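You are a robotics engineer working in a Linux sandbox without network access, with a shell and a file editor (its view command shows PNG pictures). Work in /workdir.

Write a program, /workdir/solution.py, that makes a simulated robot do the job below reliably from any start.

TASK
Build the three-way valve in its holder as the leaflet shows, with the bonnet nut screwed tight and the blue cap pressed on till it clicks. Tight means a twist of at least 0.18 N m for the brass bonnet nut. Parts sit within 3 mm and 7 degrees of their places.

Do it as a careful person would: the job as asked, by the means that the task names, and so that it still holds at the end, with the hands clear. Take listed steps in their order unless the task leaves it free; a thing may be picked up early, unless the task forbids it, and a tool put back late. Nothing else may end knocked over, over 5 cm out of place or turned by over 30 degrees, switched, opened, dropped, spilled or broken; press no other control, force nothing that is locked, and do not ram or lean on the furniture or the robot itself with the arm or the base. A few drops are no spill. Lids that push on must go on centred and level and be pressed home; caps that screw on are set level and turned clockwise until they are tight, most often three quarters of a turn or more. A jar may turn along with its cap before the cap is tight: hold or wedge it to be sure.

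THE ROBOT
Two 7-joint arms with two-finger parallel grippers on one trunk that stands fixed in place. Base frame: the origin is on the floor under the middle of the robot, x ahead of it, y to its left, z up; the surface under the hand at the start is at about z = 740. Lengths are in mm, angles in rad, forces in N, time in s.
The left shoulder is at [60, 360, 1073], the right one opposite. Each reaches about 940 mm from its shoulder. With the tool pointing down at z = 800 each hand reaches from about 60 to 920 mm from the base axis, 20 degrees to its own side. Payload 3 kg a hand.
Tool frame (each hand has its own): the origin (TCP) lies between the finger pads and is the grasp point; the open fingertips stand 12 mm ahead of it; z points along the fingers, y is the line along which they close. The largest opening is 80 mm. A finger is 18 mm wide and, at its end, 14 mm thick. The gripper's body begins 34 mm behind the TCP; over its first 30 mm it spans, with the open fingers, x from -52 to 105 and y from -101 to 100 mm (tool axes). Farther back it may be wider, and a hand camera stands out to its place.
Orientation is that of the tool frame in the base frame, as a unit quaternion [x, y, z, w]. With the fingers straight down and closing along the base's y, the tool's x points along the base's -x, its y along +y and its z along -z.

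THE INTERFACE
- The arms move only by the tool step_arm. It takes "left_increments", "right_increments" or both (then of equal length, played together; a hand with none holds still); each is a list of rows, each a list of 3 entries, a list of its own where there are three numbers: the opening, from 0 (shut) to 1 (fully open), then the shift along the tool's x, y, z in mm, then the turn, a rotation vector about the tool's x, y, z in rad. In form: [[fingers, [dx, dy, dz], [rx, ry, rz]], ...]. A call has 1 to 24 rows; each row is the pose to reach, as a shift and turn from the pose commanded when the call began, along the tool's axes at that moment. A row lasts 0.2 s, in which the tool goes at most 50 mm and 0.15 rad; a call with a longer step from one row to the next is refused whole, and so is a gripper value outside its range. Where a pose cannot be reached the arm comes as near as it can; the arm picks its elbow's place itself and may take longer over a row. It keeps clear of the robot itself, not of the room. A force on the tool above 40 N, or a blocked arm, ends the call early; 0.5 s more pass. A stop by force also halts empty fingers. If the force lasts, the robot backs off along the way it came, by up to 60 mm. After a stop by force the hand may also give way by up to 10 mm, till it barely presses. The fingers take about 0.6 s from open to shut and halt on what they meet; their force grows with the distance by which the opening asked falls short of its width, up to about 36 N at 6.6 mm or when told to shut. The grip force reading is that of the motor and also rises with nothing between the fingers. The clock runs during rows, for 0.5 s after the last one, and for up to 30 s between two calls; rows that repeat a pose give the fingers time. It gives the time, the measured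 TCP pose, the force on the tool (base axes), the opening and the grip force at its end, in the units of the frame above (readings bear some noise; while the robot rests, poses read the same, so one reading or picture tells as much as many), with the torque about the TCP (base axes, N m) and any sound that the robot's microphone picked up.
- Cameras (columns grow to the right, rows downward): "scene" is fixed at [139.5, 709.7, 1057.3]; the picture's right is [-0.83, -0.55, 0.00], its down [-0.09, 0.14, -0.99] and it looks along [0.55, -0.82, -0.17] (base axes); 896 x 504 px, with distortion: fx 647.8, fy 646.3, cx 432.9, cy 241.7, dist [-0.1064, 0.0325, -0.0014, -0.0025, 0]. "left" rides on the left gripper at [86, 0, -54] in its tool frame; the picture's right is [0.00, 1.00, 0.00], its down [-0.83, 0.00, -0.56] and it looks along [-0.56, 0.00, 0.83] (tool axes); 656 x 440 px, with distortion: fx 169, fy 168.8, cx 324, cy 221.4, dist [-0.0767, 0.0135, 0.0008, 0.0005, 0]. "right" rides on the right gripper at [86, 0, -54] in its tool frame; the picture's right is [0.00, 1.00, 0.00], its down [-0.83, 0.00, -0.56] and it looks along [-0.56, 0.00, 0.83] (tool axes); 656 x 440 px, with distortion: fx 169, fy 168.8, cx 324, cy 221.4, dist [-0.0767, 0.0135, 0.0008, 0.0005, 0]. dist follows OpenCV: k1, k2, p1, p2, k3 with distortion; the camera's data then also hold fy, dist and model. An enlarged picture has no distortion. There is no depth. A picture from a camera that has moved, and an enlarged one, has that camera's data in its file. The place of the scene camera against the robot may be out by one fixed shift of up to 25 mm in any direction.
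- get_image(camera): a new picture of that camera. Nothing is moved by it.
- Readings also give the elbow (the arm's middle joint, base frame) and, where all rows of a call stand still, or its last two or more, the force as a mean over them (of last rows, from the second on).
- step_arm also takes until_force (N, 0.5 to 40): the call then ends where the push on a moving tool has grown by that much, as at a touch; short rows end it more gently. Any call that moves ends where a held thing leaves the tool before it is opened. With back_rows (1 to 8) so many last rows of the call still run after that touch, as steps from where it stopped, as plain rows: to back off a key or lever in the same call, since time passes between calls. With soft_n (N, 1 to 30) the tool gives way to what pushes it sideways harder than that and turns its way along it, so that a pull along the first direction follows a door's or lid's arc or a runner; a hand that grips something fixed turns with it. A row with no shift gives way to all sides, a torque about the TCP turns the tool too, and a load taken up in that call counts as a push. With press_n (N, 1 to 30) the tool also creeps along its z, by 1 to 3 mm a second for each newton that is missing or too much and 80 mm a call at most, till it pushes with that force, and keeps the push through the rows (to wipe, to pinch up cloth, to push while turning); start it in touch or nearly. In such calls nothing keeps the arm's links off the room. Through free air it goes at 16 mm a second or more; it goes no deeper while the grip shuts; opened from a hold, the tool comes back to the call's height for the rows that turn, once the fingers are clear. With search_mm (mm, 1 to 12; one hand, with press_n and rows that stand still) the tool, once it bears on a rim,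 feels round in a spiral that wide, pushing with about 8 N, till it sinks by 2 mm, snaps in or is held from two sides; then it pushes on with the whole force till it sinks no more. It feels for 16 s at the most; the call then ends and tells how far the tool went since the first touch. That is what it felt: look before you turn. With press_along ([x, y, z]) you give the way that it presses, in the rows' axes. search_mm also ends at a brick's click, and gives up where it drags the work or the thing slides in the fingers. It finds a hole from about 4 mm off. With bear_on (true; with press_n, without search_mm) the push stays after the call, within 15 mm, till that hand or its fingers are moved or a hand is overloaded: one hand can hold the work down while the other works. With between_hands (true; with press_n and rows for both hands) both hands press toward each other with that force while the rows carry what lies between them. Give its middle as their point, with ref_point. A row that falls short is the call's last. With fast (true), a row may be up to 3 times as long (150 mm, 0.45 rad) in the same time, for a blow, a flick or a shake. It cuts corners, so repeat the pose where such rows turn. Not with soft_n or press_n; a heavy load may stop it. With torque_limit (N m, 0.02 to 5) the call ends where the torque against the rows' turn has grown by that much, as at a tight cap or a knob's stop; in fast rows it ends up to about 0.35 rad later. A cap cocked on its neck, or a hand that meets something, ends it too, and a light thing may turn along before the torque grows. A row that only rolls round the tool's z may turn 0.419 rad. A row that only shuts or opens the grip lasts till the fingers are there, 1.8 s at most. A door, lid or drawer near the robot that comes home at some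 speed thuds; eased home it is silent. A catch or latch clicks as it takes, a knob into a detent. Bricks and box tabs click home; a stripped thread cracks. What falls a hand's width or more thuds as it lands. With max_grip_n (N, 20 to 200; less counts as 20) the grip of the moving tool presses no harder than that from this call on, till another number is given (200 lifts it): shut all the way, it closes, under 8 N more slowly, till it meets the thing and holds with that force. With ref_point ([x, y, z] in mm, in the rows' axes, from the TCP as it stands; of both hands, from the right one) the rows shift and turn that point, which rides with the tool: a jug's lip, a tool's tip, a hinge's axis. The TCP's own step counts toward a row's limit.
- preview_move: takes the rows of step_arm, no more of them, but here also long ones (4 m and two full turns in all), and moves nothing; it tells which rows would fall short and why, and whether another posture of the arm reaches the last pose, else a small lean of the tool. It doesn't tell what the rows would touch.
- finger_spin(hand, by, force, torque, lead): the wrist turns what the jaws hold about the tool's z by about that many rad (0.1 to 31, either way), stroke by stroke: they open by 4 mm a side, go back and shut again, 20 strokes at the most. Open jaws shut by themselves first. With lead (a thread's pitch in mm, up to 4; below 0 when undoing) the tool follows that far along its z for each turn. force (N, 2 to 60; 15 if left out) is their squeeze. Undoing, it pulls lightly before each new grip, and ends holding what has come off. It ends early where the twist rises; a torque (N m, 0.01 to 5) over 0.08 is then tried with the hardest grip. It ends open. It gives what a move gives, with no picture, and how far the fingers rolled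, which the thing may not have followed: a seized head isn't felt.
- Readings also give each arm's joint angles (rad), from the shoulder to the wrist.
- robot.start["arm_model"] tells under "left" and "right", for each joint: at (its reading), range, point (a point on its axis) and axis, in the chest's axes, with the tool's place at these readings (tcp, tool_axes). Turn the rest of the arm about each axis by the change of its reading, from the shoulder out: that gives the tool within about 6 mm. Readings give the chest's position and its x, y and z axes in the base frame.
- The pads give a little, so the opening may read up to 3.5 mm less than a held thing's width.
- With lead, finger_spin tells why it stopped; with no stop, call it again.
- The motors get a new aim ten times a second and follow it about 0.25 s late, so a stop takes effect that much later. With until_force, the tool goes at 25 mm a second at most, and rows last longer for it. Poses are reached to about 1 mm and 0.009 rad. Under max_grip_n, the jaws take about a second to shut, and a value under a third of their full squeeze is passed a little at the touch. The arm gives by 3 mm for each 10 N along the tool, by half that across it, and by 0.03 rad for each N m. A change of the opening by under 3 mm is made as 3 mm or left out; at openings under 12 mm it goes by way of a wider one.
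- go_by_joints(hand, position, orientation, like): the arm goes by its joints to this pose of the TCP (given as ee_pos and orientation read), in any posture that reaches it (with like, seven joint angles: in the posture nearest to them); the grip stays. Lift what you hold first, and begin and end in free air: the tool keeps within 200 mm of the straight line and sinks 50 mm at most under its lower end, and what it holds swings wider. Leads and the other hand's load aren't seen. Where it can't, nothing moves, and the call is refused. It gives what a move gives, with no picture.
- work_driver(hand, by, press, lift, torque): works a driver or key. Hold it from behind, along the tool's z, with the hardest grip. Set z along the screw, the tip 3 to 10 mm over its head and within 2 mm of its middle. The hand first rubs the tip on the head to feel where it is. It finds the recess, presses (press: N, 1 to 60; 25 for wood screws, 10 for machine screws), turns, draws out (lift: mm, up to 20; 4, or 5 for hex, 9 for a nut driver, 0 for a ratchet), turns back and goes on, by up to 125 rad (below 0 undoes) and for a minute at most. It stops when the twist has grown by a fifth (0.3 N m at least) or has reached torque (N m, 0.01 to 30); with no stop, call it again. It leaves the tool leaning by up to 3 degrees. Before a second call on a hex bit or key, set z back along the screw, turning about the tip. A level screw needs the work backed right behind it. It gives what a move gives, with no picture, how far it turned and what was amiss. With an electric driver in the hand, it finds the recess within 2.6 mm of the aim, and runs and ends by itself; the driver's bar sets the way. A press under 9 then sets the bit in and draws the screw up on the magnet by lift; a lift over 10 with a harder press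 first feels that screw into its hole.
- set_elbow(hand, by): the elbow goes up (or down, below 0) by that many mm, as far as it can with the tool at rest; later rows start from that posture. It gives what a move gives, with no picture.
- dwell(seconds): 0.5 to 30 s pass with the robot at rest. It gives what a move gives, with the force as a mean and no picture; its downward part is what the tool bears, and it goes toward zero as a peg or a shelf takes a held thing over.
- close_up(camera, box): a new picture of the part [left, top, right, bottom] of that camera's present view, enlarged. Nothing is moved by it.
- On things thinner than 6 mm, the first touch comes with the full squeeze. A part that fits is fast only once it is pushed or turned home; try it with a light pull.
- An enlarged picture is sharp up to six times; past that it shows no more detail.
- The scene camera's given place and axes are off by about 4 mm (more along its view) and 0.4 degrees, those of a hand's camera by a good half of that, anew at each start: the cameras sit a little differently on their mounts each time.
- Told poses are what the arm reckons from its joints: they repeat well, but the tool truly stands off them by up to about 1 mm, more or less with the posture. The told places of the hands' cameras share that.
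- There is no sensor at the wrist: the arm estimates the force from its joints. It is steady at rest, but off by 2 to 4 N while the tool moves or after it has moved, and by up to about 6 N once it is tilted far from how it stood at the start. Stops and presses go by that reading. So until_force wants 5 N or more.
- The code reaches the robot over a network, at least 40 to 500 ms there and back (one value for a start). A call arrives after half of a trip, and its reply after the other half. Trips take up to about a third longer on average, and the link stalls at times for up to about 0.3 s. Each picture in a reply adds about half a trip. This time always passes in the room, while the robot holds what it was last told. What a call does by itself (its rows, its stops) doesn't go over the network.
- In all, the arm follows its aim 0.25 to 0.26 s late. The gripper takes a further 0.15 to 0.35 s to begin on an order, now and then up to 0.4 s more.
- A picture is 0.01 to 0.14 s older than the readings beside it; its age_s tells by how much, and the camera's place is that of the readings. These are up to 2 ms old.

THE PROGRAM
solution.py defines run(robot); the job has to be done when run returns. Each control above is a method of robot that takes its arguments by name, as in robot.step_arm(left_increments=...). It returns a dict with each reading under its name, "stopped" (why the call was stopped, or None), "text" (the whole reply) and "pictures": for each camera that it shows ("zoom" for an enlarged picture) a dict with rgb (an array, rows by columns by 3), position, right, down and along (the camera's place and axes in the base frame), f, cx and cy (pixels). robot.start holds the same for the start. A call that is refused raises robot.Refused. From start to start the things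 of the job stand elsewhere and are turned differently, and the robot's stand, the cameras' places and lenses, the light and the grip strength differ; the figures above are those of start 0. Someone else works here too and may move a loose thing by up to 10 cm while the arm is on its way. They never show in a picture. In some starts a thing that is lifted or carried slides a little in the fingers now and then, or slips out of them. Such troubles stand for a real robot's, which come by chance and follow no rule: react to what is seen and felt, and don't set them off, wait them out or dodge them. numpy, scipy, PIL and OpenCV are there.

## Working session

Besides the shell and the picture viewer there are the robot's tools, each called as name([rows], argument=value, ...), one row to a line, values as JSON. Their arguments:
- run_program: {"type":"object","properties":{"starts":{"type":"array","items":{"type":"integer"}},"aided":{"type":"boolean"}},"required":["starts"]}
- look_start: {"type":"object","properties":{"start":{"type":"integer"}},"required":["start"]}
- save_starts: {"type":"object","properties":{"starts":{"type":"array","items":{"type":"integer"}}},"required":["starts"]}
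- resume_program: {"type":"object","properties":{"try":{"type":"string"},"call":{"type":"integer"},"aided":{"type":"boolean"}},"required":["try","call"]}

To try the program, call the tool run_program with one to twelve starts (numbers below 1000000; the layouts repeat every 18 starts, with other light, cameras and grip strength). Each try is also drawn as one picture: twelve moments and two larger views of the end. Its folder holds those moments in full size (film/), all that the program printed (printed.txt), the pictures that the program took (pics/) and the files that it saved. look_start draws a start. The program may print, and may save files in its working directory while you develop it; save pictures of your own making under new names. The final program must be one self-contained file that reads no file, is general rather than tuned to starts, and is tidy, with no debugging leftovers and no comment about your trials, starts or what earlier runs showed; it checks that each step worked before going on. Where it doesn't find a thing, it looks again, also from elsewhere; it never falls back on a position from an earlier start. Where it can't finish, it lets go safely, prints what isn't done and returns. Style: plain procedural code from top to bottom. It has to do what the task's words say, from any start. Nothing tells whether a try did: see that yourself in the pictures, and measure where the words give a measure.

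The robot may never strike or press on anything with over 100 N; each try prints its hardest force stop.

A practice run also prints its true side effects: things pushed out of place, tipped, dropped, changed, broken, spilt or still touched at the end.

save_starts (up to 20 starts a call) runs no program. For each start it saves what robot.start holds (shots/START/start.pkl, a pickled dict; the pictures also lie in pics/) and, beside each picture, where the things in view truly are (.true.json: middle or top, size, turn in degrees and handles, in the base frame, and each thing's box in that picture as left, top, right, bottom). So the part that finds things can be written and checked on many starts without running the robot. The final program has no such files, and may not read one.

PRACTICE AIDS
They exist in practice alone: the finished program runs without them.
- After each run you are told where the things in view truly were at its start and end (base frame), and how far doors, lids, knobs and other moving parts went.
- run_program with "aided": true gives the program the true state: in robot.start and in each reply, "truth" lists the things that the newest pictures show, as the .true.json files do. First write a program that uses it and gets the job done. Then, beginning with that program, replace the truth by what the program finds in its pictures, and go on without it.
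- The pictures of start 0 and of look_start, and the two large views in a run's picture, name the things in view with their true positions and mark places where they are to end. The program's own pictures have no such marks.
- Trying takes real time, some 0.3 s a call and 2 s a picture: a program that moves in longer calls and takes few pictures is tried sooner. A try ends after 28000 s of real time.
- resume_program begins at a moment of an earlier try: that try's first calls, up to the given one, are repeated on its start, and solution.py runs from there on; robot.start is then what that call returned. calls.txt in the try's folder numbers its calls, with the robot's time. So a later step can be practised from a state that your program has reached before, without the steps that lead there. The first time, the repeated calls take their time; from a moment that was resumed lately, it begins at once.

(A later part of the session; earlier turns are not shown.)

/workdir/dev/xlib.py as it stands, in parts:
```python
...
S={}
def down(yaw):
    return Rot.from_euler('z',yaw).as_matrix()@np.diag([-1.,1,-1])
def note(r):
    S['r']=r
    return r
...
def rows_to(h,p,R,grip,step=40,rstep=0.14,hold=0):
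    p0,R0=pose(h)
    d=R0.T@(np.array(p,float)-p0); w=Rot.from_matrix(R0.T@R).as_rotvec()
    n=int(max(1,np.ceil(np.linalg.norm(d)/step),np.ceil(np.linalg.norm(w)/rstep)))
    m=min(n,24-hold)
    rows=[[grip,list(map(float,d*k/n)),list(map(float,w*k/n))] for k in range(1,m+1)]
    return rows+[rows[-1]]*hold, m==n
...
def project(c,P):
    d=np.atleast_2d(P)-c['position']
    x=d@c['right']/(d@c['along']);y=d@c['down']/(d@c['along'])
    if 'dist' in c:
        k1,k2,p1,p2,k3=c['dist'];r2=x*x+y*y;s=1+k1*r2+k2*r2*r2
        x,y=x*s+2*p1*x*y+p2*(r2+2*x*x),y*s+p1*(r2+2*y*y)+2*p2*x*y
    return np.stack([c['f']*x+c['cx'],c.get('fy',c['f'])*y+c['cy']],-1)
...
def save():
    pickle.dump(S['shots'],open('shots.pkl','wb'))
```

View /tmp/a.png

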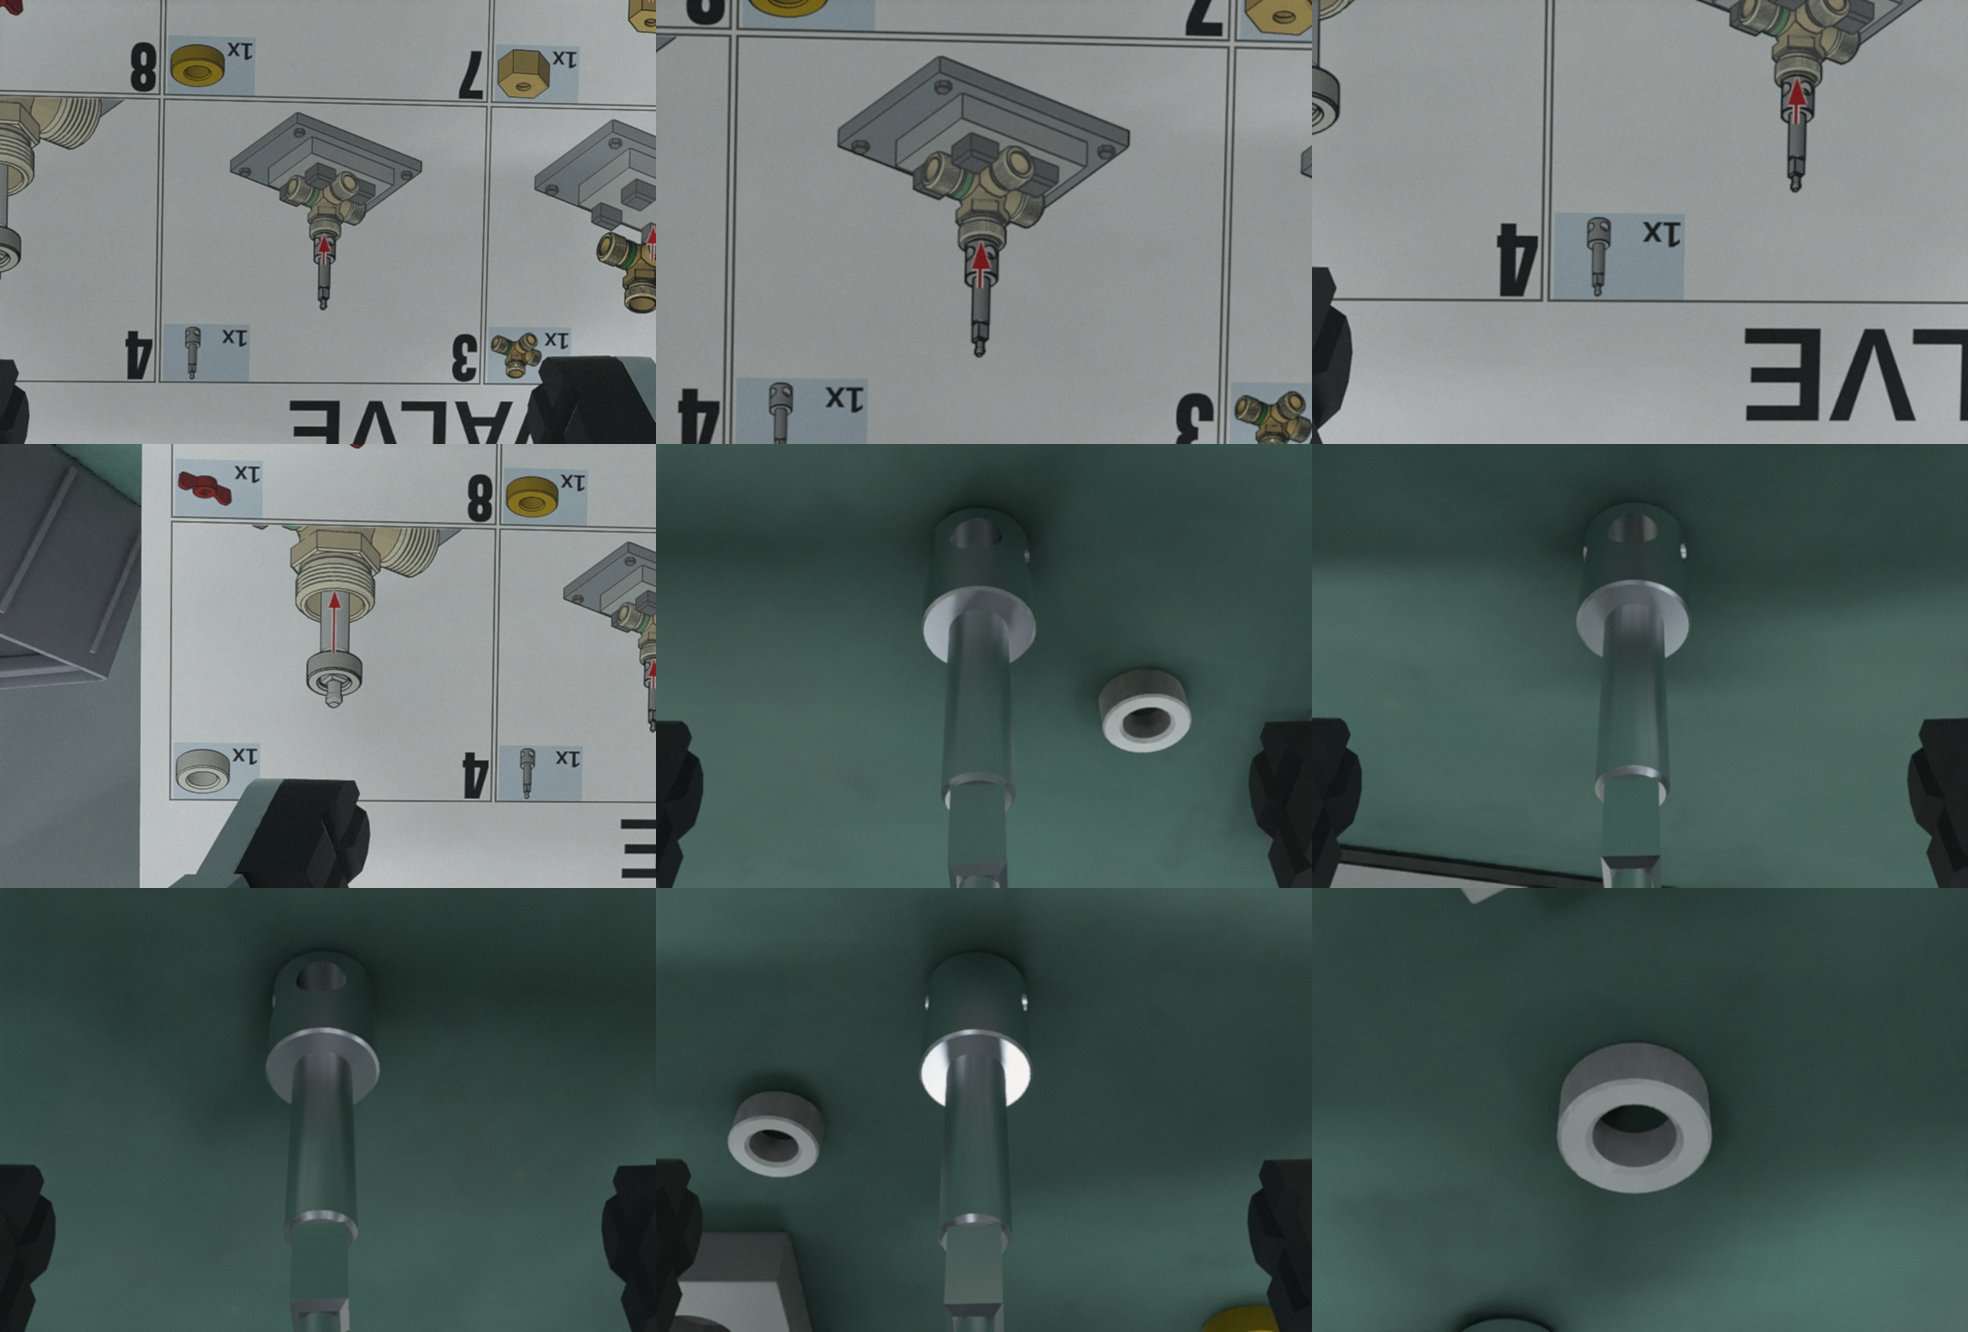

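View /tmp/b.png

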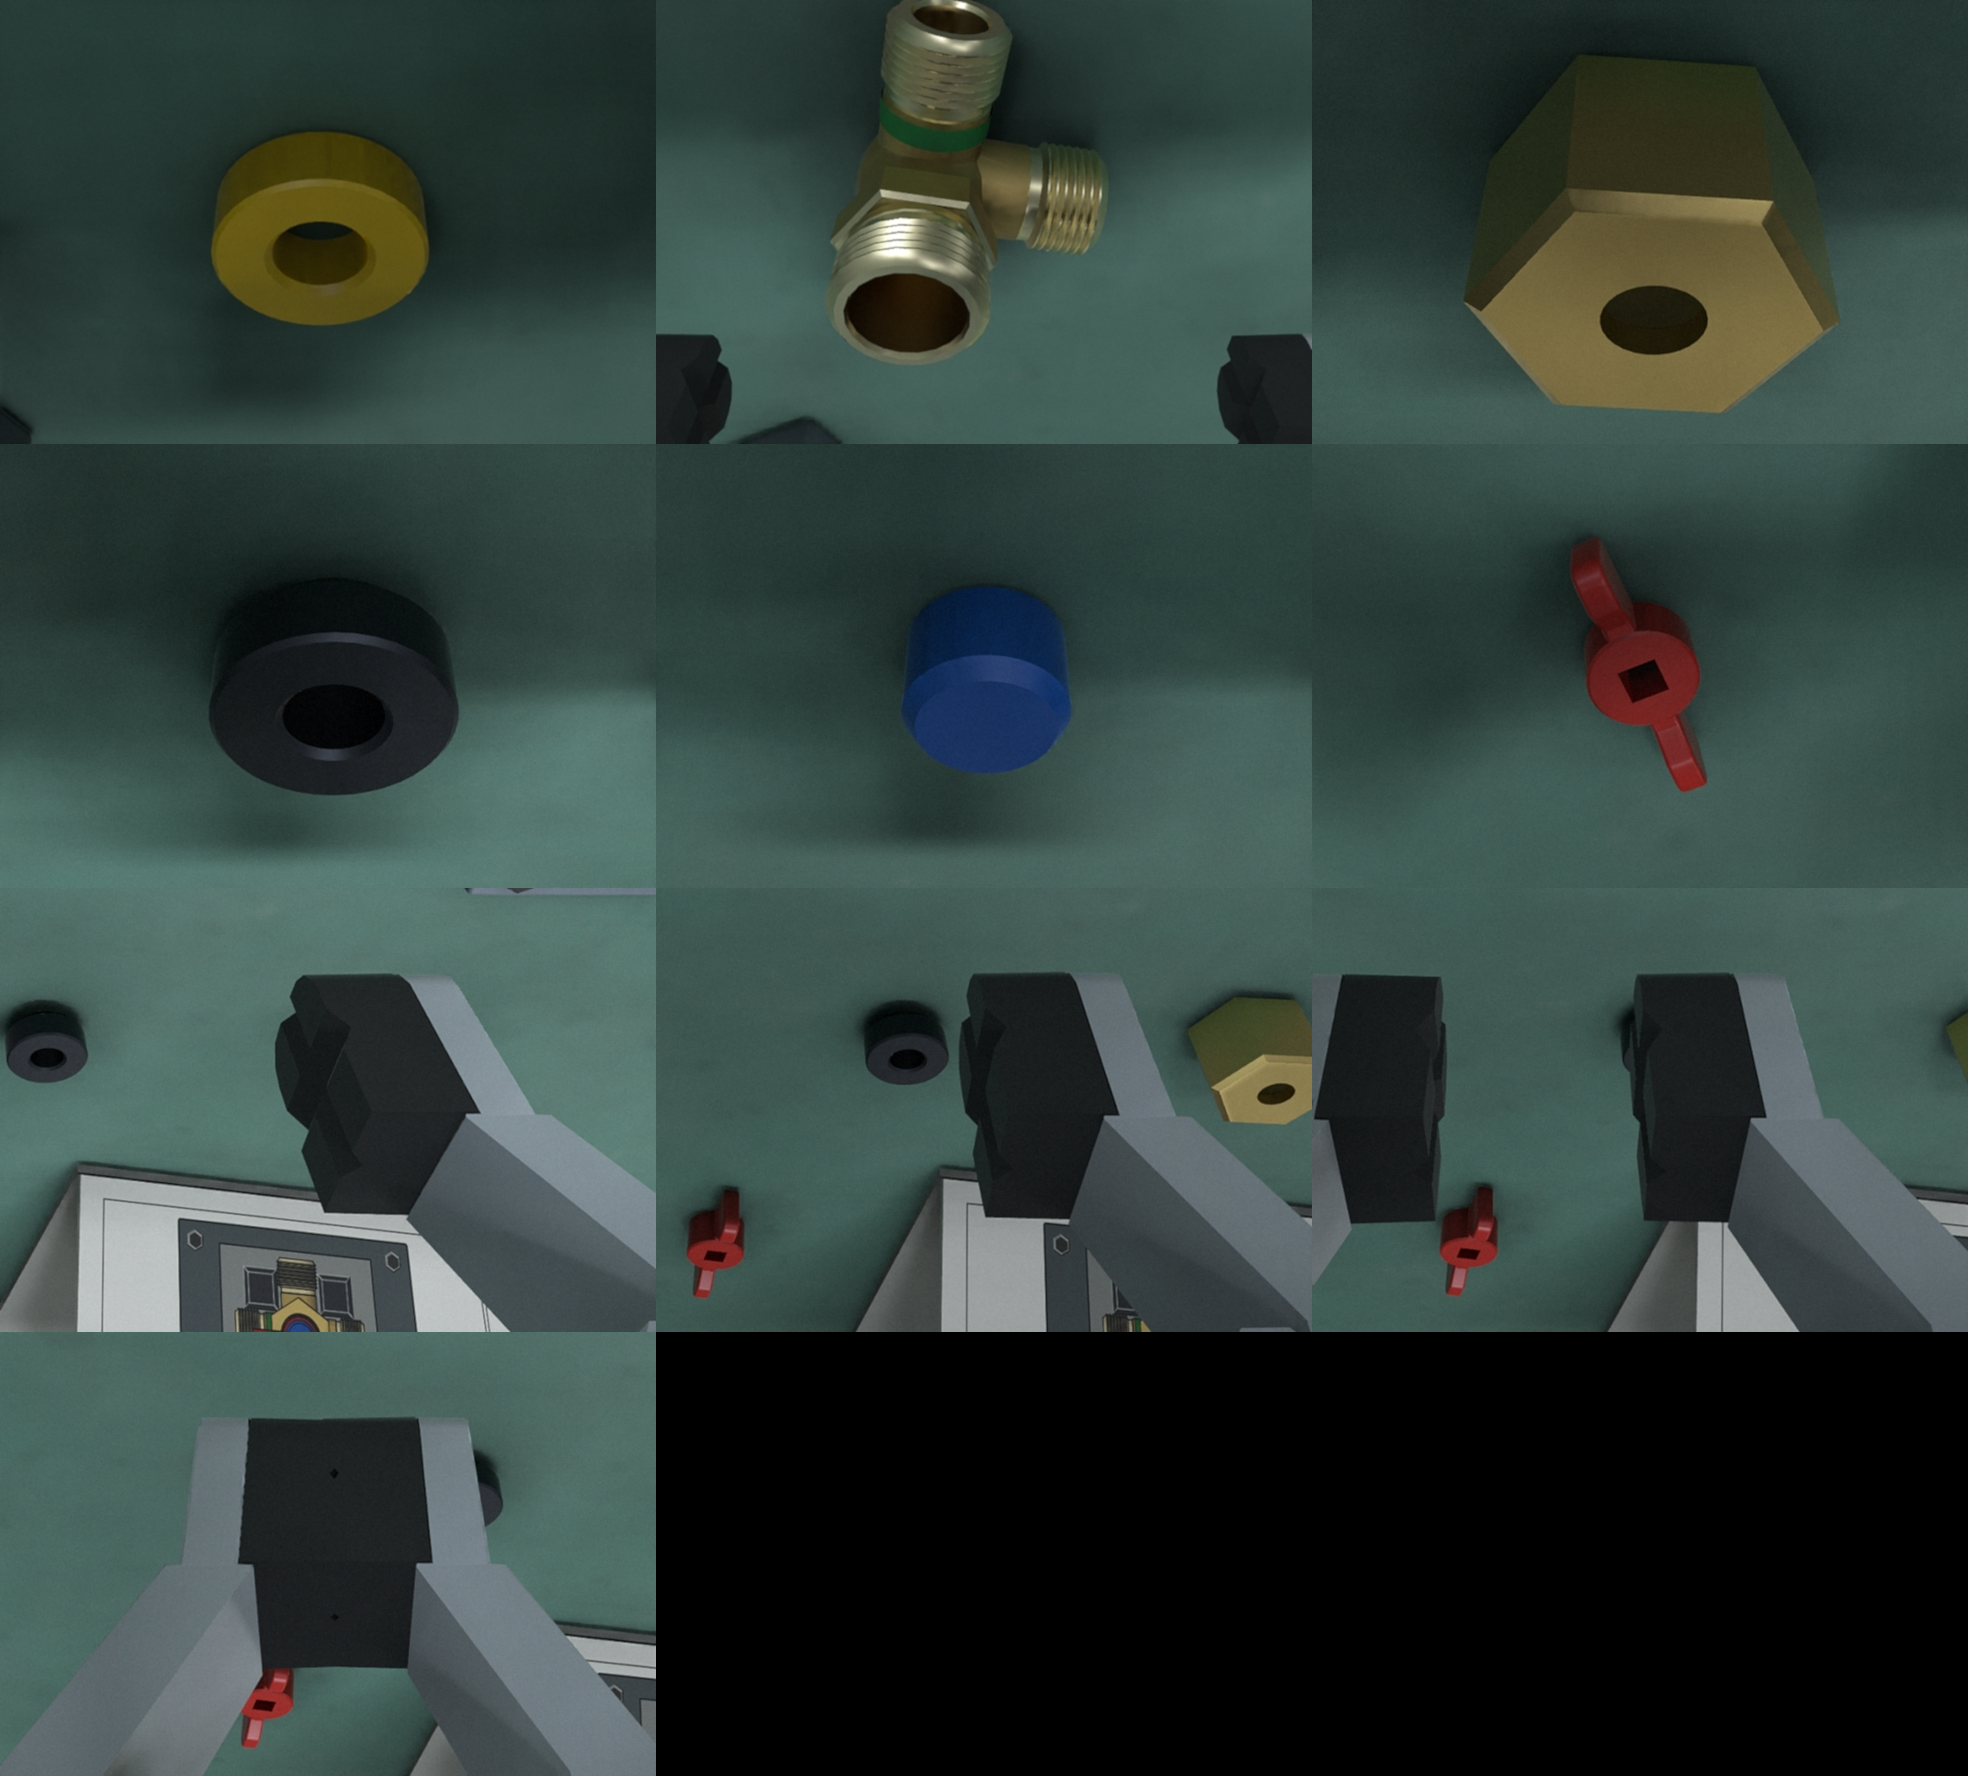

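```bash
cd /workdir; cat > dev/x1.py <<'EOF'
def tile(robot,h,box,tag):
    r=robot.close_up(camera=h,box=box)
    S.setdefault('shots',[]).append((h,r['pictures']['zoom'],{k:v for k,v in S['r'].items() if k!='pictures'},tag))
def both(robot,pl,pr,grip=1.0):
    a,_=rows_to('left',pl,down(0),grip);b,_=rows_to('right',pr,down(0),grip)
    n=max(len(a),len(b),6)
    a+=[a[-1]]*(n-len(a));b+=[b[-1]]*(n-len(b))
    return note(robot.step_arm(left_increments=a,right_increments=b))
def run(robot):
    note(robot.start)
    for st,(x,z) in enumerate([(760,1030),(480,1000)]):
        both(robot,[x,190,z],[x,-230,z])
        for h in ['left','right']:
            for box in [[130,0,330,135],[318,0,518,135],[130,130,330,265],[318,130,518,265]]:
                tile(robot,h,box,('survey',st))
    both(robot,[450,190,860],[450,-230,860])
    for g in [1.0,0.1]:
        both(robot,[450,190,860],[450,-230,860],g)
        for h in ['left','right']:
            for u in ([235,413] if g==1 else [324]):
                tile(robot,h,[u-55,252,u+55,326],('finger',g))
    save()
EOF
cat dev/xlib.py dev/x1.py > solution.py
```

```text
(no output)
```

run_program(starts=[0,1,2,3,4,5,6,7,8])

```text
start 0: the program ran to its end; ended at 18 s after 27 calls; force stops 0; side effects: none; picture: runs/005_start0/film.png
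truly, at the start (base frame, mm): green-marked valve body middle [534.0, 86.0, 765.0], turned 141.0 degrees; steel valve stem middle [804.0, 126.0, 778.0], turned -88.0 degrees; white packing ring middle [766.0, 170.0, 744.0], turned 7.0 degrees; black steel gland middle [775.0, -259.0, 746.0], turned -145.0 degrees; yellow dust ring middle [680.0, 48.0, 744.0], turned -59.0 degrees; red wing handle middle [896.0, -324.0, 748.0], turned 165.0 degrees; brass bonnet nut middle [778.0, -149.0, 751.0], turned 55.0 degrees; blue stem cap middle [641.0, -229.0, 746.0], turned 50.0 degrees; plug stand middle [700.0, 200.0, 747.0], turned -90.0 degrees
truly, at the end (base frame, mm): green-marked valve body middle [534.0, 86.0, 765.0], turned 141.0 degrees; steel valve stem middle [804.0, 126.0, 778.0], turned -88.0 degrees; white packing ring middle [766.0, 170.0, 744.0], turned 7.0 degrees; black steel gland middle [775.0, -259.0, 746.0], turned -145.0 degrees; yellow dust ring middle [680.0, 48.0, 744.0], turned -59.0 degrees; red wing handle middle [896.0, -324.0, 748.0], turned 165.0 degrees; brass bonnet nut middle [778.0, -149.0, 751.0], turned 55.0 degrees; blue stem cap middle [641.0, -229.0, 746.0], turned 50.0 degrees; plug stand middle [700.0, 200.0, 747.0], turned -90.0 degrees

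start 1: the program ran to its end; ended at 23 s after 27 calls; force stops 0; side effects: none; picture: runs/005_start1/film.png
truly, at the start (base frame, mm): green-marked valve body middle [621.0, 152.0, 765.0], turned -5.0 degrees; steel valve stem middle [773.0, 116.0, 778.0], turned -98.0 degrees; white packing ring middle [519.0, 194.0, 744.0], turned -170.0 degrees; black steel gland middle [814.0, -18.0, 746.0], turned 107.0 degrees; yellow dust ring middle [630.0, -131.0, 744.0], turned -107.0 degrees; red wing handle middle [725.0, -264.0, 748.0], turned -78.0 degrees; brass bonnet nut middle [623.0, -57.0, 751.0], turned -157.0 degrees; blue stem cap middle [730.0, 143.0, 746.0], turned 143.0 degrees; plug stand middle [750.0, 300.0, 747.0], turned -90.0 degrees
truly, at the end (base frame, mm): green-marked valve body middle [621.0, 152.0, 765.0], turned -5.0 degrees; steel valve stem middle [773.0, 116.0, 778.0], turned -98.0 degrees; white packing ring middle [519.0, 194.0, 744.0], turned -170.0 degrees; black steel gland middle [814.0, -18.0, 746.0], turned 107.0 degrees; yellow dust ring middle [630.0, -131.0, 744.0], turned -107.0 degrees; red wing handle middle [725.0, -264.0, 748.0], turned -78.0 degrees; brass bonnet nut middle [623.0, -57.0, 751.0], turned -157.0 degrees; blue stem cap middle [730.0, 143.0, 746.0], turned 143.0 degrees; plug stand middle [750.0, 300.0, 747.0], turned -90.0 degrees

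start 2: the program ran to its end; ended at 16 s after 27 calls; force stops 0; side effects: none; picture: runs/005_start2/film.png
truly, at the start (base frame, mm): green-marked valve body middle [447.0, 78.0, 765.0], turned -9.0 degrees; steel valve stem middle [656.0, 248.0, 778.0], turned -96.0 degrees; white packing ring middle [713.0, 95.0, 744.0], turned 50.0 degrees; black steel gland middle [744.0, 238.0, 746.0], turned 11.0 degrees; yellow dust ring middle [642.0, -104.0, 744.0], turned -165.0 degrees; red wing handle middle [521.0, -218.0, 748.0], turned -68.0 degrees; brass bonnet nut middle [329.0, -198.0, 751.0], turned -16.0 degrees; blue stem cap middle [405.0, -384.0, 746.0], turned -117.0 degrees; plug stand middle [600.0, 200.0, 747.0], turned -90.0 degrees
truly, at the end (base frame, mm): green-marked valve body middle [447.0, 78.0, 765.0], turned -9.0 degrees; steel valve stem middle [656.0, 248.0, 778.0], turned -96.0 degrees; white packing ring middle [713.0, 95.0, 744.0], turned 50.0 degrees; black steel gland middle [744.0, 238.0, 746.0], turned 11.0 degrees; yellow dust ring middle [642.0, -104.0, 744.0], turned -165.0 degrees; red wing handle middle [521.0, -218.0, 748.0], turned -68.0 degrees; brass bonnet nut middle [329.0, -198.0, 751.0], turned -16.0 degrees; blue stem cap middle [405.0, -384.0, 746.0], turned -117.0 degrees; plug stand middle [600.0, 200.0, 747.0], turned -90.0 degrees

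start 3: the program ran to its end; ended at 21 s after 27 calls; force stops 0; side effects: none; picture: runs/005_start3/film.png
truly, at the start (base frame, mm): green-marked valve body middle [530.0, -2.0, 765.0], turned -105.0 degrees; steel valve stem middle [799.0, 53.0, 778.0], turned 4.0 degrees; white packing ring middle [774.0, -1.0, 744.0], turned 164.0 degrees; black steel gland middle [612.0, 2.0, 746.0], turned 172.0 degrees; yellow dust ring middle [597.0, -355.0, 744.0], turned -137.0 degrees; red wing handle middle [730.0, -62.0, 748.0], turned -16.0 degrees; brass bonnet nut middle [826.0, -74.0, 751.0], turned -110.0 degrees; blue stem cap middle [820.0, -226.0, 746.0], turned -53.0 degrees; plug stand middle [700.0, 150.0, 747.0], turned -90.0 degrees
truly, at the end (base frame, mm): green-marked valve body middle [530.0, -2.0, 765.0], turned -105.0 degrees; steel valve stem middle [799.0, 53.0, 778.0], turned 4.0 degrees; white packing ring middle [774.0, -1.0, 744.0], turned 164.0 degrees; black steel gland middle [612.0, 2.0, 746.0], turned 172.0 degrees; yellow dust ring middle [597.0, -355.0, 744.0], turned -137.0 degrees; red wing handle middle [730.0, -62.0, 748.0], turned -16.0 degrees; brass bonnet nut middle [826.0, -74.0, 751.0], turned -110.0 degrees; blue stem cap middle [820.0, -226.0, 746.0], turned -53.0 degrees; plug stand middle [700.0, 150.0, 747.0], turned -90.0 degrees

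start 4: the program ran to its end; ended at 13 s after 27 calls; force stops 0; side effects: none; picture: runs/005_start4/film.png
truly, at the start (base frame, mm): green-marked valve body middle [783.0, 343.0, 765.0], turned -173.0 degrees; steel valve stem middle [793.0, 106.0, 778.0], turned 41.0 degrees; white packing ring middle [823.0, -19.0, 744.0], turned 151.0 degrees; black steel gland middle [810.0, -106.0, 746.0], turned 97.0 degrees; yellow dust ring middle [806.0, -226.0, 744.0], turned 146.0 degrees; red wing handle middle [586.0, -261.0, 748.0], turned -96.0 degrees; brass bonnet nut middle [565.0, -91.0, 751.0], turned -17.0 degrees; blue stem cap middle [722.0, -182.0, 746.0], turned 91.0 degrees; plug stand middle [700.0, 300.0, 747.0], turned -90.0 degrees
truly, at the end (base frame, mm): green-marked valve body middle [783.0, 343.0, 765.0], turned -173.0 degrees; steel valve stem middle [793.0, 106.0, 778.0], turned 41.0 degrees; white packing ring middle [823.0, -19.0, 744.0], turned 151.0 degrees; black steel gland middle [810.0, -106.0, 746.0], turned 97.0 degrees; yellow dust ring middle [806.0, -226.0, 744.0], turned 146.0 degrees; red wing handle middle [586.0, -261.0, 748.0], turned -96.0 degrees; brass bonnet nut middle [565.0, -91.0, 751.0], turned -17.0 degrees; blue stem cap middle [722.0, -182.0, 746.0], turned 91.0 degrees; plug stand middle [700.0, 300.0, 747.0], turned -90.0 degrees

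start 5: the program ran to its end; ended at 14 s after 27 calls; force stops 0; side effects: none; picture: runs/005_start5/film.png
truly, at the start (base frame, mm): green-marked valve body middle [796.0, 10.0, 765.0], turned 34.0 degrees; steel valve stem middle [680.0, 226.0, 778.0], turned 135.0 degrees; white packing ring middle [657.0, -13.0, 744.0], turned 141.0 degrees; black steel gland middle [533.0, -116.0, 746.0], turned -24.0 degrees; yellow dust ring middle [722.0, -268.0, 744.0], turned 97.0 degrees; red wing handle middle [623.0, -299.0, 748.0], turned 73.0 degrees; brass bonnet nut middle [749.0, -135.0, 751.0], turned -179.0 degrees; blue stem cap middle [596.0, -473.0, 746.0], turned -102.0 degrees; plug stand middle [700.0, 150.0, 747.0], turned -90.0 degrees
truly, at the end (base frame, mm): green-marked valve body middle [796.0, 10.0, 765.0], turned 34.0 degrees; steel valve stem middle [680.0, 226.0, 778.0], turned 135.0 degrees; white packing ring middle [657.0, -13.0, 744.0], turned 141.0 degrees; black steel gland middle [533.0, -116.0, 746.0], turned -24.0 degrees; yellow dust ring middle [722.0, -268.0, 744.0], turned 97.0 degrees; red wing handle middle [623.0, -299.0, 748.0], turned 73.0 degrees; brass bonnet nut middle [749.0, -135.0, 751.0], turned -179.0 degrees; blue stem cap middle [596.0, -473.0, 746.0], turned -102.0 degrees; plug stand middle [700.0, 150.0, 747.0], turned -90.0 degrees

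start 6: the program ran to its end; ended at 13 s after 27 calls; force stops 0; side effects: none; picture: runs/005_start6/film.png
truly, at the start (base frame, mm): green-marked valve body middle [414.0, 184.0, 765.0], turned -85.0 degrees; steel valve stem middle [679.0, 116.0, 778.0], turned -101.0 degrees; white packing ring middle [766.0, 139.0, 744.0], turned -162.0 degrees; black steel gland middle [557.0, 315.0, 746.0], turned 131.0 degrees; yellow dust ring middle [471.0, 29.0, 744.0], turned -68.0 degrees; red wing handle middle [666.0, -154.0, 748.0], turned 74.0 degrees; brass bonnet nut middle [589.0, -214.0, 751.0], turned 93.0 degrees; blue stem cap middle [596.0, -270.0, 746.0], turned 108.0 degrees; plug stand middle [600.0, 200.0, 747.0], turned -90.0 degrees; leaflet middle [900.0, -203.0, 873.0], turned -106.0 degrees
truly, at the end (base frame, mm): green-marked valve body middle [414.0, 184.0, 765.0], turned -85.0 degrees; steel valve stem middle [679.0, 116.0, 778.0], turned -101.0 degrees; white packing ring middle [766.0, 139.0, 744.0], turned -162.0 degrees; black steel gland middle [557.0, 315.0, 746.0], turned 131.0 degrees; yellow dust ring middle [471.0, 29.0, 744.0], turned -68.0 degrees; red wing handle middle [666.0, -154.0, 748.0], turned 74.0 degrees; brass bonnet nut middle [589.0, -214.0, 751.0], turned 93.0 degrees; blue stem cap middle [596.0, -270.0, 746.0], turned 108.0 degrees; plug stand middle [600.0, 200.0, 747.0], turned -90.0 degrees; leaflet middle [900.0, -203.0, 873.0], turned -106.0 degrees

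start 7: the program ran to its end; ended at 21 s after 27 calls; force stops 0; side effects: none; picture: runs/005_start7/film.png
truly, at the start (base frame, mm): green-marked valve body middle [734.0, 22.0, 765.0], turned -56.0 degrees; steel valve stem middle [652.0, 269.0, 778.0], turned -172.0 degrees; white packing ring middle [723.0, 251.0, 744.0], turned -74.0 degrees; black steel gland middle [554.0, 186.0, 746.0], turned 164.0 degrees; yellow dust ring middle [523.0, -40.0, 744.0], turned -149.0 degrees; red wing handle middle [796.0, -114.0, 748.0], turned -47.0 degrees; brass bonnet nut middle [486.0, 77.0, 751.0], turned -39.0 degrees; blue stem cap middle [687.0, -78.0, 746.0], turned 168.0 degrees; plug stand middle [650.0, 350.0, 747.0], turned -90.0 degrees
truly, at the end (base frame, mm): green-marked valve body middle [734.0, 22.0, 765.0], turned -56.0 degrees; steel valve stem middle [652.0, 269.0, 778.0], turned -172.0 degrees; white packing ring middle [723.0, 251.0, 744.0], turned -74.0 degrees; black steel gland middle [554.0, 186.0, 746.0], turned 164.0 degrees; yellow dust ring middle [523.0, -40.0, 744.0], turned -149.0 degrees; red wing handle middle [796.0, -114.0, 748.0], turned -47.0 degrees; brass bonnet nut middle [486.0, 77.0, 751.0], turned -39.0 degrees; blue stem cap middle [687.0, -78.0, 746.0], turned 168.0 degrees; plug stand middle [650.0, 350.0, 747.0], turned -90.0 degrees

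start 8: the program ran to its end; ended at 29 s after 27 calls; force stops 0; side effects: none; picture: runs/005_start8/film.png
truly, at the start (base frame, mm): green-marked valve body middle [701.0, -42.0, 765.0], turned 106.0 degrees; steel valve stem middle [396.0, 21.0, 778.0], turned 78.0 degrees; white packing ring middle [654.0, 60.0, 744.0], turned -171.0 degrees; black steel gland middle [541.0, -156.0, 746.0], turned 150.0 degrees; yellow dust ring middle [752.0, 93.0, 744.0], turned -85.0 degrees; red wing handle middle [742.0, -205.0, 748.0], turned 8.0 degrees; brass bonnet nut middle [640.0, -187.0, 751.0], turned 25.0 degrees; blue stem cap middle [445.0, -104.0, 746.0], turned -19.0 degrees; plug stand middle [600.0, 250.0, 747.0], turned -90.0 degrees
truly, at the end (base frame, mm): green-marked valve body middle [701.0, -42.0, 765.0], turned 106.0 degrees; steel valve stem middle [396.0, 21.0, 778.0], turned 78.0 degrees; white packing ring middle [654.0, 60.0, 744.0], turned -171.0 degrees; black steel gland middle [541.0, -156.0, 746.0], turned 150.0 degrees; yellow dust ring middle [752.0, 93.0, 744.0], turned -85.0 degrees; red wing handle middle [742.0, -205.0, 748.0], turned 8.0 degrees; brass bonnet nut middle [640.0, -187.0, 751.0], turned 25.0 degrees; blue stem cap middle [445.0, -104.0, 746.0], turned -19.0 degrees; plug stand middle [600.0, 250.0, 747.0], turned -90.0 degrees
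```

run_program(starts=[9,10,11,12,13,14,15,16,17])

```text
start 9: the program ran to its end; ended at 26 s after 27 calls; force stops 0; side effects: none; picture: runs/006_start9/film.png
truly, at the start (base frame, mm): green-marked valve body middle [467.0, -130.0, 765.0], turned -27.0 degrees; steel valve stem middle [840.0, 94.0, 778.0], turned 49.0 degrees; white packing ring middle [783.0, -36.0, 744.0], turned 90.0 degrees; black steel gland middle [819.0, -111.0, 746.0], turned 8.0 degrees; yellow dust ring middle [581.0, -214.0, 744.0], turned 59.0 degrees; red wing handle middle [678.0, -235.0, 748.0], turned -125.0 degrees; brass bonnet nut middle [739.0, 75.0, 751.0], turned 42.0 degrees; blue stem cap middle [835.0, -237.0, 746.0], turned -44.0 degrees; plug stand middle [700.0, 200.0, 747.0], turned -90.0 degrees
truly, at the end (base frame, mm): green-marked valve body middle [467.0, -130.0, 765.0], turned -27.0 degrees; steel valve stem middle [840.0, 94.0, 778.0], turned 49.0 degrees; white packing ring middle [783.0, -36.0, 744.0], turned 90.0 degrees; black steel gland middle [819.0, -111.0, 746.0], turned 8.0 degrees; yellow dust ring middle [581.0, -214.0, 744.0], turned 59.0 degrees; red wing handle middle [678.0, -235.0, 748.0], turned -125.0 degrees; brass bonnet nut middle [739.0, 75.0, 751.0], turned 42.0 degrees; blue stem cap middle [835.0, -237.0, 746.0], turned -44.0 degrees; plug stand middle [700.0, 200.0, 747.0], turned -90.0 degrees

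start 10: the program ran to its end; ended at 15 s after 27 calls; force stops 0; side effects: none; picture: runs/006_start10/film.png
truly, at the start (base frame, mm): green-marked valve body middle [647.0, 150.0, 765.0], turned 138.0 degrees; steel valve stem middle [513.0, 141.0, 778.0], turned -40.0 degrees; white packing ring middle [523.0, -106.0, 744.0], turned 32.0 degrees; black steel gland middle [521.0, 244.0, 746.0], turned -53.0 degrees; yellow dust ring middle [651.0, -297.0, 744.0], turned 51.0 degrees; red wing handle middle [412.0, -161.0, 748.0], turned 93.0 degrees; brass bonnet nut middle [674.0, -135.0, 751.0], turned 1.0 degrees; blue stem cap middle [597.0, -328.0, 746.0], turned 63.0 degrees; plug stand middle [600.0, 300.0, 747.0], turned -90.0 degrees; leaflet middle [902.0, 60.0, 873.0], turned -100.0 degrees
truly, at the end (base frame, mm): green-marked valve body middle [647.0, 150.0, 765.0], turned 138.0 degrees; steel valve stem middle [513.0, 141.0, 778.0], turned -40.0 degrees; white packing ring middle [523.0, -106.0, 744.0], turned 32.0 degrees; black steel gland middle [521.0, 244.0, 746.0], turned -53.0 degrees; yellow dust ring middle [651.0, -297.0, 744.0], turned 51.0 degrees; red wing handle middle [412.0, -161.0, 748.0], turned 93.0 degrees; brass bonnet nut middle [674.0, -135.0, 751.0], turned 1.0 degrees; blue stem cap middle [597.0, -328.0, 746.0], turned 63.0 degrees; plug stand middle [600.0, 300.0, 747.0], turned -90.0 degrees

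start 11: the program ran to its end; ended at 12 s after 27 calls; force stops 0; side effects: none; picture: runs/006_start11/film.png
truly, at the start (base frame, mm): green-marked valve body middle [730.0, 168.0, 765.0], turned -22.0 degrees; steel valve stem middle [528.0, 138.0, 778.0], turned 20.0 degrees; white packing ring middle [424.0, 37.0, 744.0], turned 121.0 degrees; black steel gland middle [693.0, -35.0, 746.0], turned 146.0 degrees; yellow dust ring middle [744.0, 24.0, 744.0], turned 169.0 degrees; red wing handle middle [629.0, -183.0, 748.0], turned -64.0 degrees; brass bonnet nut middle [462.0, -313.0, 751.0], turned 124.0 degrees; blue stem cap middle [430.0, -93.0, 746.0], turned -163.0 degrees; plug stand middle [600.0, 250.0, 747.0], turned -90.0 degrees
truly, at the end (base frame, mm): green-marked valve body middle [730.0, 168.0, 765.0], turned -22.0 degrees; steel valve stem middle [528.0, 138.0, 778.0], turned 20.0 degrees; white packing ring middle [424.0, 37.0, 744.0], turned 121.0 degrees; black steel gland middle [693.0, -35.0, 746.0], turned 146.0 degrees; yellow dust ring middle [744.0, 24.0, 744.0], turned 169.0 degrees; red wing handle middle [629.0, -183.0, 748.0], turned -64.0 degrees; brass bonnet nut middle [462.0, -313.0, 751.0], turned 124.0 degrees; blue stem cap middle [430.0, -93.0, 746.0], turned -163.0 degrees; plug stand middle [600.0, 250.0, 747.0], turned -90.0 degrees

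start 12: the program ran to its end; ended at 17 s after 27 calls; force stops 0; side effects: none; picture: runs/006_start12/film.png
truly, at the start (base frame, mm): green-marked valve body middle [705.0, 232.0, 765.0], turned 136.0 degrees; steel valve stem middle [527.0, 188.0, 778.0], turned 166.0 degrees; white packing ring middle [642.0, -9.0, 744.0], turned -137.0 degrees; black steel gland middle [499.0, 119.0, 746.0], turned 139.0 degrees; yellow dust ring middle [606.0, -127.0, 744.0], turned -180.0 degrees; red wing handle middle [580.0, -223.0, 748.0], turned -68.0 degrees; brass bonnet nut middle [361.0, -98.0, 751.0], turned -177.0 degrees; blue stem cap middle [720.0, 103.0, 746.0], turned 96.0 degrees; plug stand middle [600.0, 300.0, 747.0], turned -90.0 degrees; leaflet middle [886.0, 34.0, 873.0], turned -96.0 degrees
truly, at the end (base frame, mm): green-marked valve body middle [705.0, 232.0, 765.0], turned 136.0 degrees; steel valve stem middle [527.0, 188.0, 778.0], turned 166.0 degrees; white packing ring middle [642.0, -9.0, 744.0], turned -137.0 degrees; black steel gland middle [499.0, 119.0, 746.0], turned 139.0 degrees; yellow dust ring middle [606.0, -127.0, 744.0], turned -180.0 degrees; red wing handle middle [580.0, -223.0, 748.0], turned -68.0 degrees; brass bonnet nut middle [361.0, -98.0, 751.0], turned -177.0 degrees; blue stem cap middle [720.0, 103.0, 746.0], turned 96.0 degrees; plug stand middle [600.0, 300.0, 747.0], turned -90.0 degrees

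start 13: the program ran to its end; ended at 20 s after 27 calls; force stops 0; side effects: none; picture: runs/006_start13/film.png
truly, at the start (base frame, mm): green-marked valve body middle [746.0, 132.0, 765.0], turned 37.0 degrees; steel valve stem middle [477.0, 121.0, 778.0], turned -48.0 degrees; white packing ring middle [444.0, -52.0, 744.0], turned -101.0 degrees; black steel gland middle [478.0, 326.0, 746.0], turned 116.0 degrees; yellow dust ring middle [625.0, -297.0, 744.0], turned 126.0 degrees; red wing handle middle [465.0, -150.0, 748.0], turned 166.0 degrees; brass bonnet nut middle [749.0, 19.0, 751.0], turned 7.0 degrees; blue stem cap middle [743.0, -61.0, 746.0], turned 126.0 degrees; plug stand middle [650.0, 250.0, 747.0], turned -90.0 degrees
truly, at the end (base frame, mm): green-marked valve body middle [746.0, 132.0, 765.0], turned 37.0 degrees; steel valve stem middle [477.0, 121.0, 778.0], turned -48.0 degrees; white packing ring middle [444.0, -52.0, 744.0], turned -101.0 degrees; black steel gland middle [478.0, 326.0, 746.0], turned 116.0 degrees; yellow dust ring middle [625.0, -297.0, 744.0], turned 126.0 degrees; red wing handle middle [465.0, -150.0, 748.0], turned 166.0 degrees; brass bonnet nut middle [749.0, 19.0, 751.0], turned 7.0 degrees; blue stem cap middle [743.0, -61.0, 746.0], turned 126.0 degrees; plug stand middle [650.0, 250.0, 747.0], turned -90.0 degrees

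start 14: the program ran to its end; ended at 15 s after 27 calls; force stops 0; side effects: none; picture: runs/006_start14/film.png
truly, at the start (base frame, mm): green-marked valve body middle [512.0, -55.0, 765.0], turned -46.0 degrees; steel valve stem middle [518.0, 38.0, 778.0], turned 96.0 degrees; white packing ring middle [752.0, -39.0, 744.0], turned 36.0 degrees; black steel gland middle [596.0, 102.0, 746.0], turned -114.0 degrees; yellow dust ring middle [860.0, -35.0, 744.0], turned -99.0 degrees; red wing handle middle [681.0, -182.0, 748.0], turned 15.0 degrees; brass bonnet nut middle [741.0, -120.0, 751.0], turned 152.0 degrees; blue stem cap middle [855.0, -130.0, 746.0], turned -176.0 degrees; plug stand middle [700.0, 250.0, 747.0], turned -90.0 degrees
truly, at the end (base frame, mm): green-marked valve body middle [512.0, -55.0, 765.0], turned -46.0 degrees; steel valve stem middle [518.0, 38.0, 778.0], turned 96.0 degrees; white packing ring middle [752.0, -39.0, 744.0], turned 36.0 degrees; black steel gland middle [596.0, 102.0, 746.0], turned -114.0 degrees; yellow dust ring middle [860.0, -35.0, 744.0], turned -99.0 degrees; red wing handle middle [681.0, -182.0, 748.0], turned 15.0 degrees; brass bonnet nut middle [741.0, -120.0, 751.0], turned 152.0 degrees; blue stem cap middle [855.0, -130.0, 746.0], turned -176.0 degrees; plug stand middle [700.0, 250.0, 747.0], turned -90.0 degrees

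start 15: the program ran to its end; ended at 20 s after 27 calls; force stops 0; side effects: none; picture: runs/006_start15/film.png
truly, at the start (base frame, mm): green-marked valve body middle [672.0, 211.0, 765.0], turned -36.0 degrees; steel valve stem middle [601.0, 31.0, 778.0], turned 128.0 degrees; white packing ring middle [516.0, 255.0, 744.0], turned 119.0 degrees; black steel gland middle [631.0, -117.0, 746.0], turned 112.0 degrees; yellow dust ring middle [678.0, -238.0, 744.0], turned -148.0 degrees; red wing handle middle [784.0, -109.0, 748.0], turned -176.0 degrees; brass bonnet nut middle [790.0, 95.0, 751.0], turned 163.0 degrees; blue stem cap middle [723.0, -279.0, 746.0], turned 170.0 degrees; plug stand middle [750.0, 300.0, 747.0], turned -90.0 degrees
truly, at the end (base frame, mm): green-marked valve body middle [672.0, 211.0, 765.0], turned -36.0 degrees; steel valve stem middle [601.0, 31.0, 778.0], turned 128.0 degrees; white packing ring middle [516.0, 255.0, 744.0], turned 119.0 degrees; black steel gland middle [631.0, -117.0, 746.0], turned 112.0 degrees; yellow dust ring middle [678.0, -238.0, 744.0], turned -148.0 degrees; red wing handle middle [784.0, -109.0, 748.0], turned -176.0 degrees; brass bonnet nut middle [790.0, 95.0, 751.0], turned 163.0 degrees; blue stem cap middle [723.0, -279.0, 746.0], turned 170.0 degrees; plug stand middle [750.0, 300.0, 747.0], turned -90.0 degrees

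start 16: the program ran to its end; ended at 13 s after 27 calls; force stops 0; side effects: none; picture: runs/006_start16/film.png
truly, at the start (base frame, mm): green-marked valve body middle [751.0, -192.0, 765.0], turned 103.0 degrees; steel valve stem middle [634.0, 227.0, 778.0], turned 117.0 degrees; white packing ring middle [785.0, 49.0, 744.0], turned -151.0 degrees; black steel gland middle [553.0, -58.0, 746.0], turned -62.0 degrees; yellow dust ring middle [798.0, -385.0, 744.0], turned 18.0 degrees; red wing handle middle [872.0, -155.0, 748.0], turned 115.0 degrees; brass bonnet nut middle [630.0, -150.0, 751.0], turned 147.0 degrees; blue stem cap middle [743.0, 85.0, 746.0], turned 100.0 degrees; plug stand middle [750.0, 250.0, 747.0], turned -90.0 degrees
truly, at the end (base frame, mm): green-marked valve body middle [751.0, -192.0, 765.0], turned 103.0 degrees; steel valve stem middle [634.0, 227.0, 778.0], turned 117.0 degrees; white packing ring middle [785.0, 49.0, 744.0], turned -151.0 degrees; black steel gland middle [553.0, -58.0, 746.0], turned -62.0 degrees; yellow dust ring middle [798.0, -385.0, 744.0], turned 18.0 degrees; red wing handle middle [872.0, -155.0, 748.0], turned 115.0 degrees; brass bonnet nut middle [630.0, -150.0, 751.0], turned 147.0 degrees; blue stem cap middle [743.0, 85.0, 746.0], turned 100.0 degrees; plug stand middle [750.0, 250.0, 747.0], turned -90.0 degrees

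start 17: the program ran to its end; ended at 21 s after 27 calls; force stops 0; side effects: none; picture: runs/006_start17/film.png
truly, at the start (base frame, mm): green-marked valve body middle [736.0, -192.0, 765.0], turned 180.0 degrees; steel valve stem middle [750.0, -32.0, 778.0], turned 6.0 degrees; white packing ring middle [642.0, 165.0, 744.0], turned -142.0 degrees; black steel gland middle [633.0, 270.0, 746.0], turned 26.0 degrees; yellow dust ring middle [816.0, -137.0, 744.0], turned -37.0 degrees; red wing handle middle [837.0, -332.0, 748.0], turned 61.0 degrees; brass bonnet nut middle [697.0, 131.0, 751.0], turned 136.0 degrees; blue stem cap middle [696.0, -303.0, 746.0], turned -154.0 degrees; plug stand middle [700.0, 200.0, 747.0], turned -90.0 degrees; leaflet middle [968.0, 5.0, 873.0], turned -90.0 degrees
truly, at the end (base frame, mm): green-marked valve body middle [736.0, -192.0, 765.0], turned 180.0 degrees; steel valve stem middle [750.0, -32.0, 778.0], turned 6.0 degrees; white packing ring middle [642.0, 165.0, 744.0], turned -142.0 degrees; black steel gland middle [633.0, 270.0, 746.0], turned 26.0 degrees; yellow dust ring middle [816.0, -137.0, 744.0], turned -37.0 degrees; red wing handle middle [837.0, -332.0, 748.0], turned 61.0 degrees; brass bonnet nut middle [697.0, 131.0, 751.0], turned 136.0 degrees; blue stem cap middle [696.0, -303.0, 746.0], turned -154.0 degrees; plug stand middle [700.0, 200.0, 747.0], turned -90.0 degrees
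```

```bash
ls /workdir/runs
```

```text
002_start0
003_start0
004_start0
005_start0
005_start1
005_start2
005_start3
005_start4
005_start5
005_start6
005_start7
005_start8
006_start10
006_start11
006_start12
006_start13
006_start14
006_start15
006_start16
006_start17
006_start9
```

```bash
cd /workdir; cat > dev/data.py <<'EOF'
import pickle,glob,json,numpy as np
def shots(run):
    return pickle.load(open(glob.glob(f'/workdir/runs/{run}/shots.pkl')[0],'rb'))
def survey(s):
    return shots(f'00[56]_start{s}')
KEY={'green-marked valve body':'body','steel valve stem':'stem','white packing ring':'packing','black steel gland':'gland','yellow dust ring':'dust','red wing handle':'handle','brass bonnet nut':'nut','blue stem cap':'cap','plug stand':'stand','leaflet':'leaflet'}
def truth(s):
    T={}
    for c in ['scene','left','right']:
        for t in json.load(open(f'/workdir/shots/{s%18}/pics/000_{c}.true.json'))['things']: T[KEY[t['name']]]=t
    return T
EOF
cat > dev/o1.py <<'EOF'
import sys;sys.path.insert(0,'/workdir/dev')
from xlib import *;from data import *
X,Y=np.meshgrid(np.arange(1100,200,-1.),np.arange(600,-700,-1.),indexing='ij')
P=np.stack([X,Y,X*0+745],-1).reshape(-1,3)
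out=[]
for s in map(int,sys.argv[1:]):
    M=np.zeros(X.shape+(3,),np.uint8);best=np.full(X.shape,1e9)
    for h,z,r,tag in survey(s):
        if tag[0]!='survey':continue
        uv=project(z,P).reshape(X.shape+(2,)).astype(np.float32)
        ok=(uv[...,0]>0)&(uv[...,0]<655)&(uv[...,1]>0)&(uv[...,1]<443)&(((P-z['position'])@z['along']).reshape(X.shape)>0)
        d=np.linalg.norm(P-z['position']-[60,0,0],axis=1).reshape(X.shape)
        w=ok&(d<best);best[w]=d[w]
        M[w]=cv2.remap(z['rgb'],uv[...,0],uv[...,1],cv2.INTER_LINEAR)[w]
    out.append(cv2.resize(M,None,fx=.7,fy=.7,interpolation=cv2.INTER_AREA))
    print(z['f'])
cv2.imwrite('/tmp/a.png',np.vstack([np.hstack(out[i:i+2]) for i in range(0,len(out),2)])[...,::-1])
EOF
python3 dev/o1.py 0 5 13 16
```

```text
962.8
962.8
962.8
962.8
```

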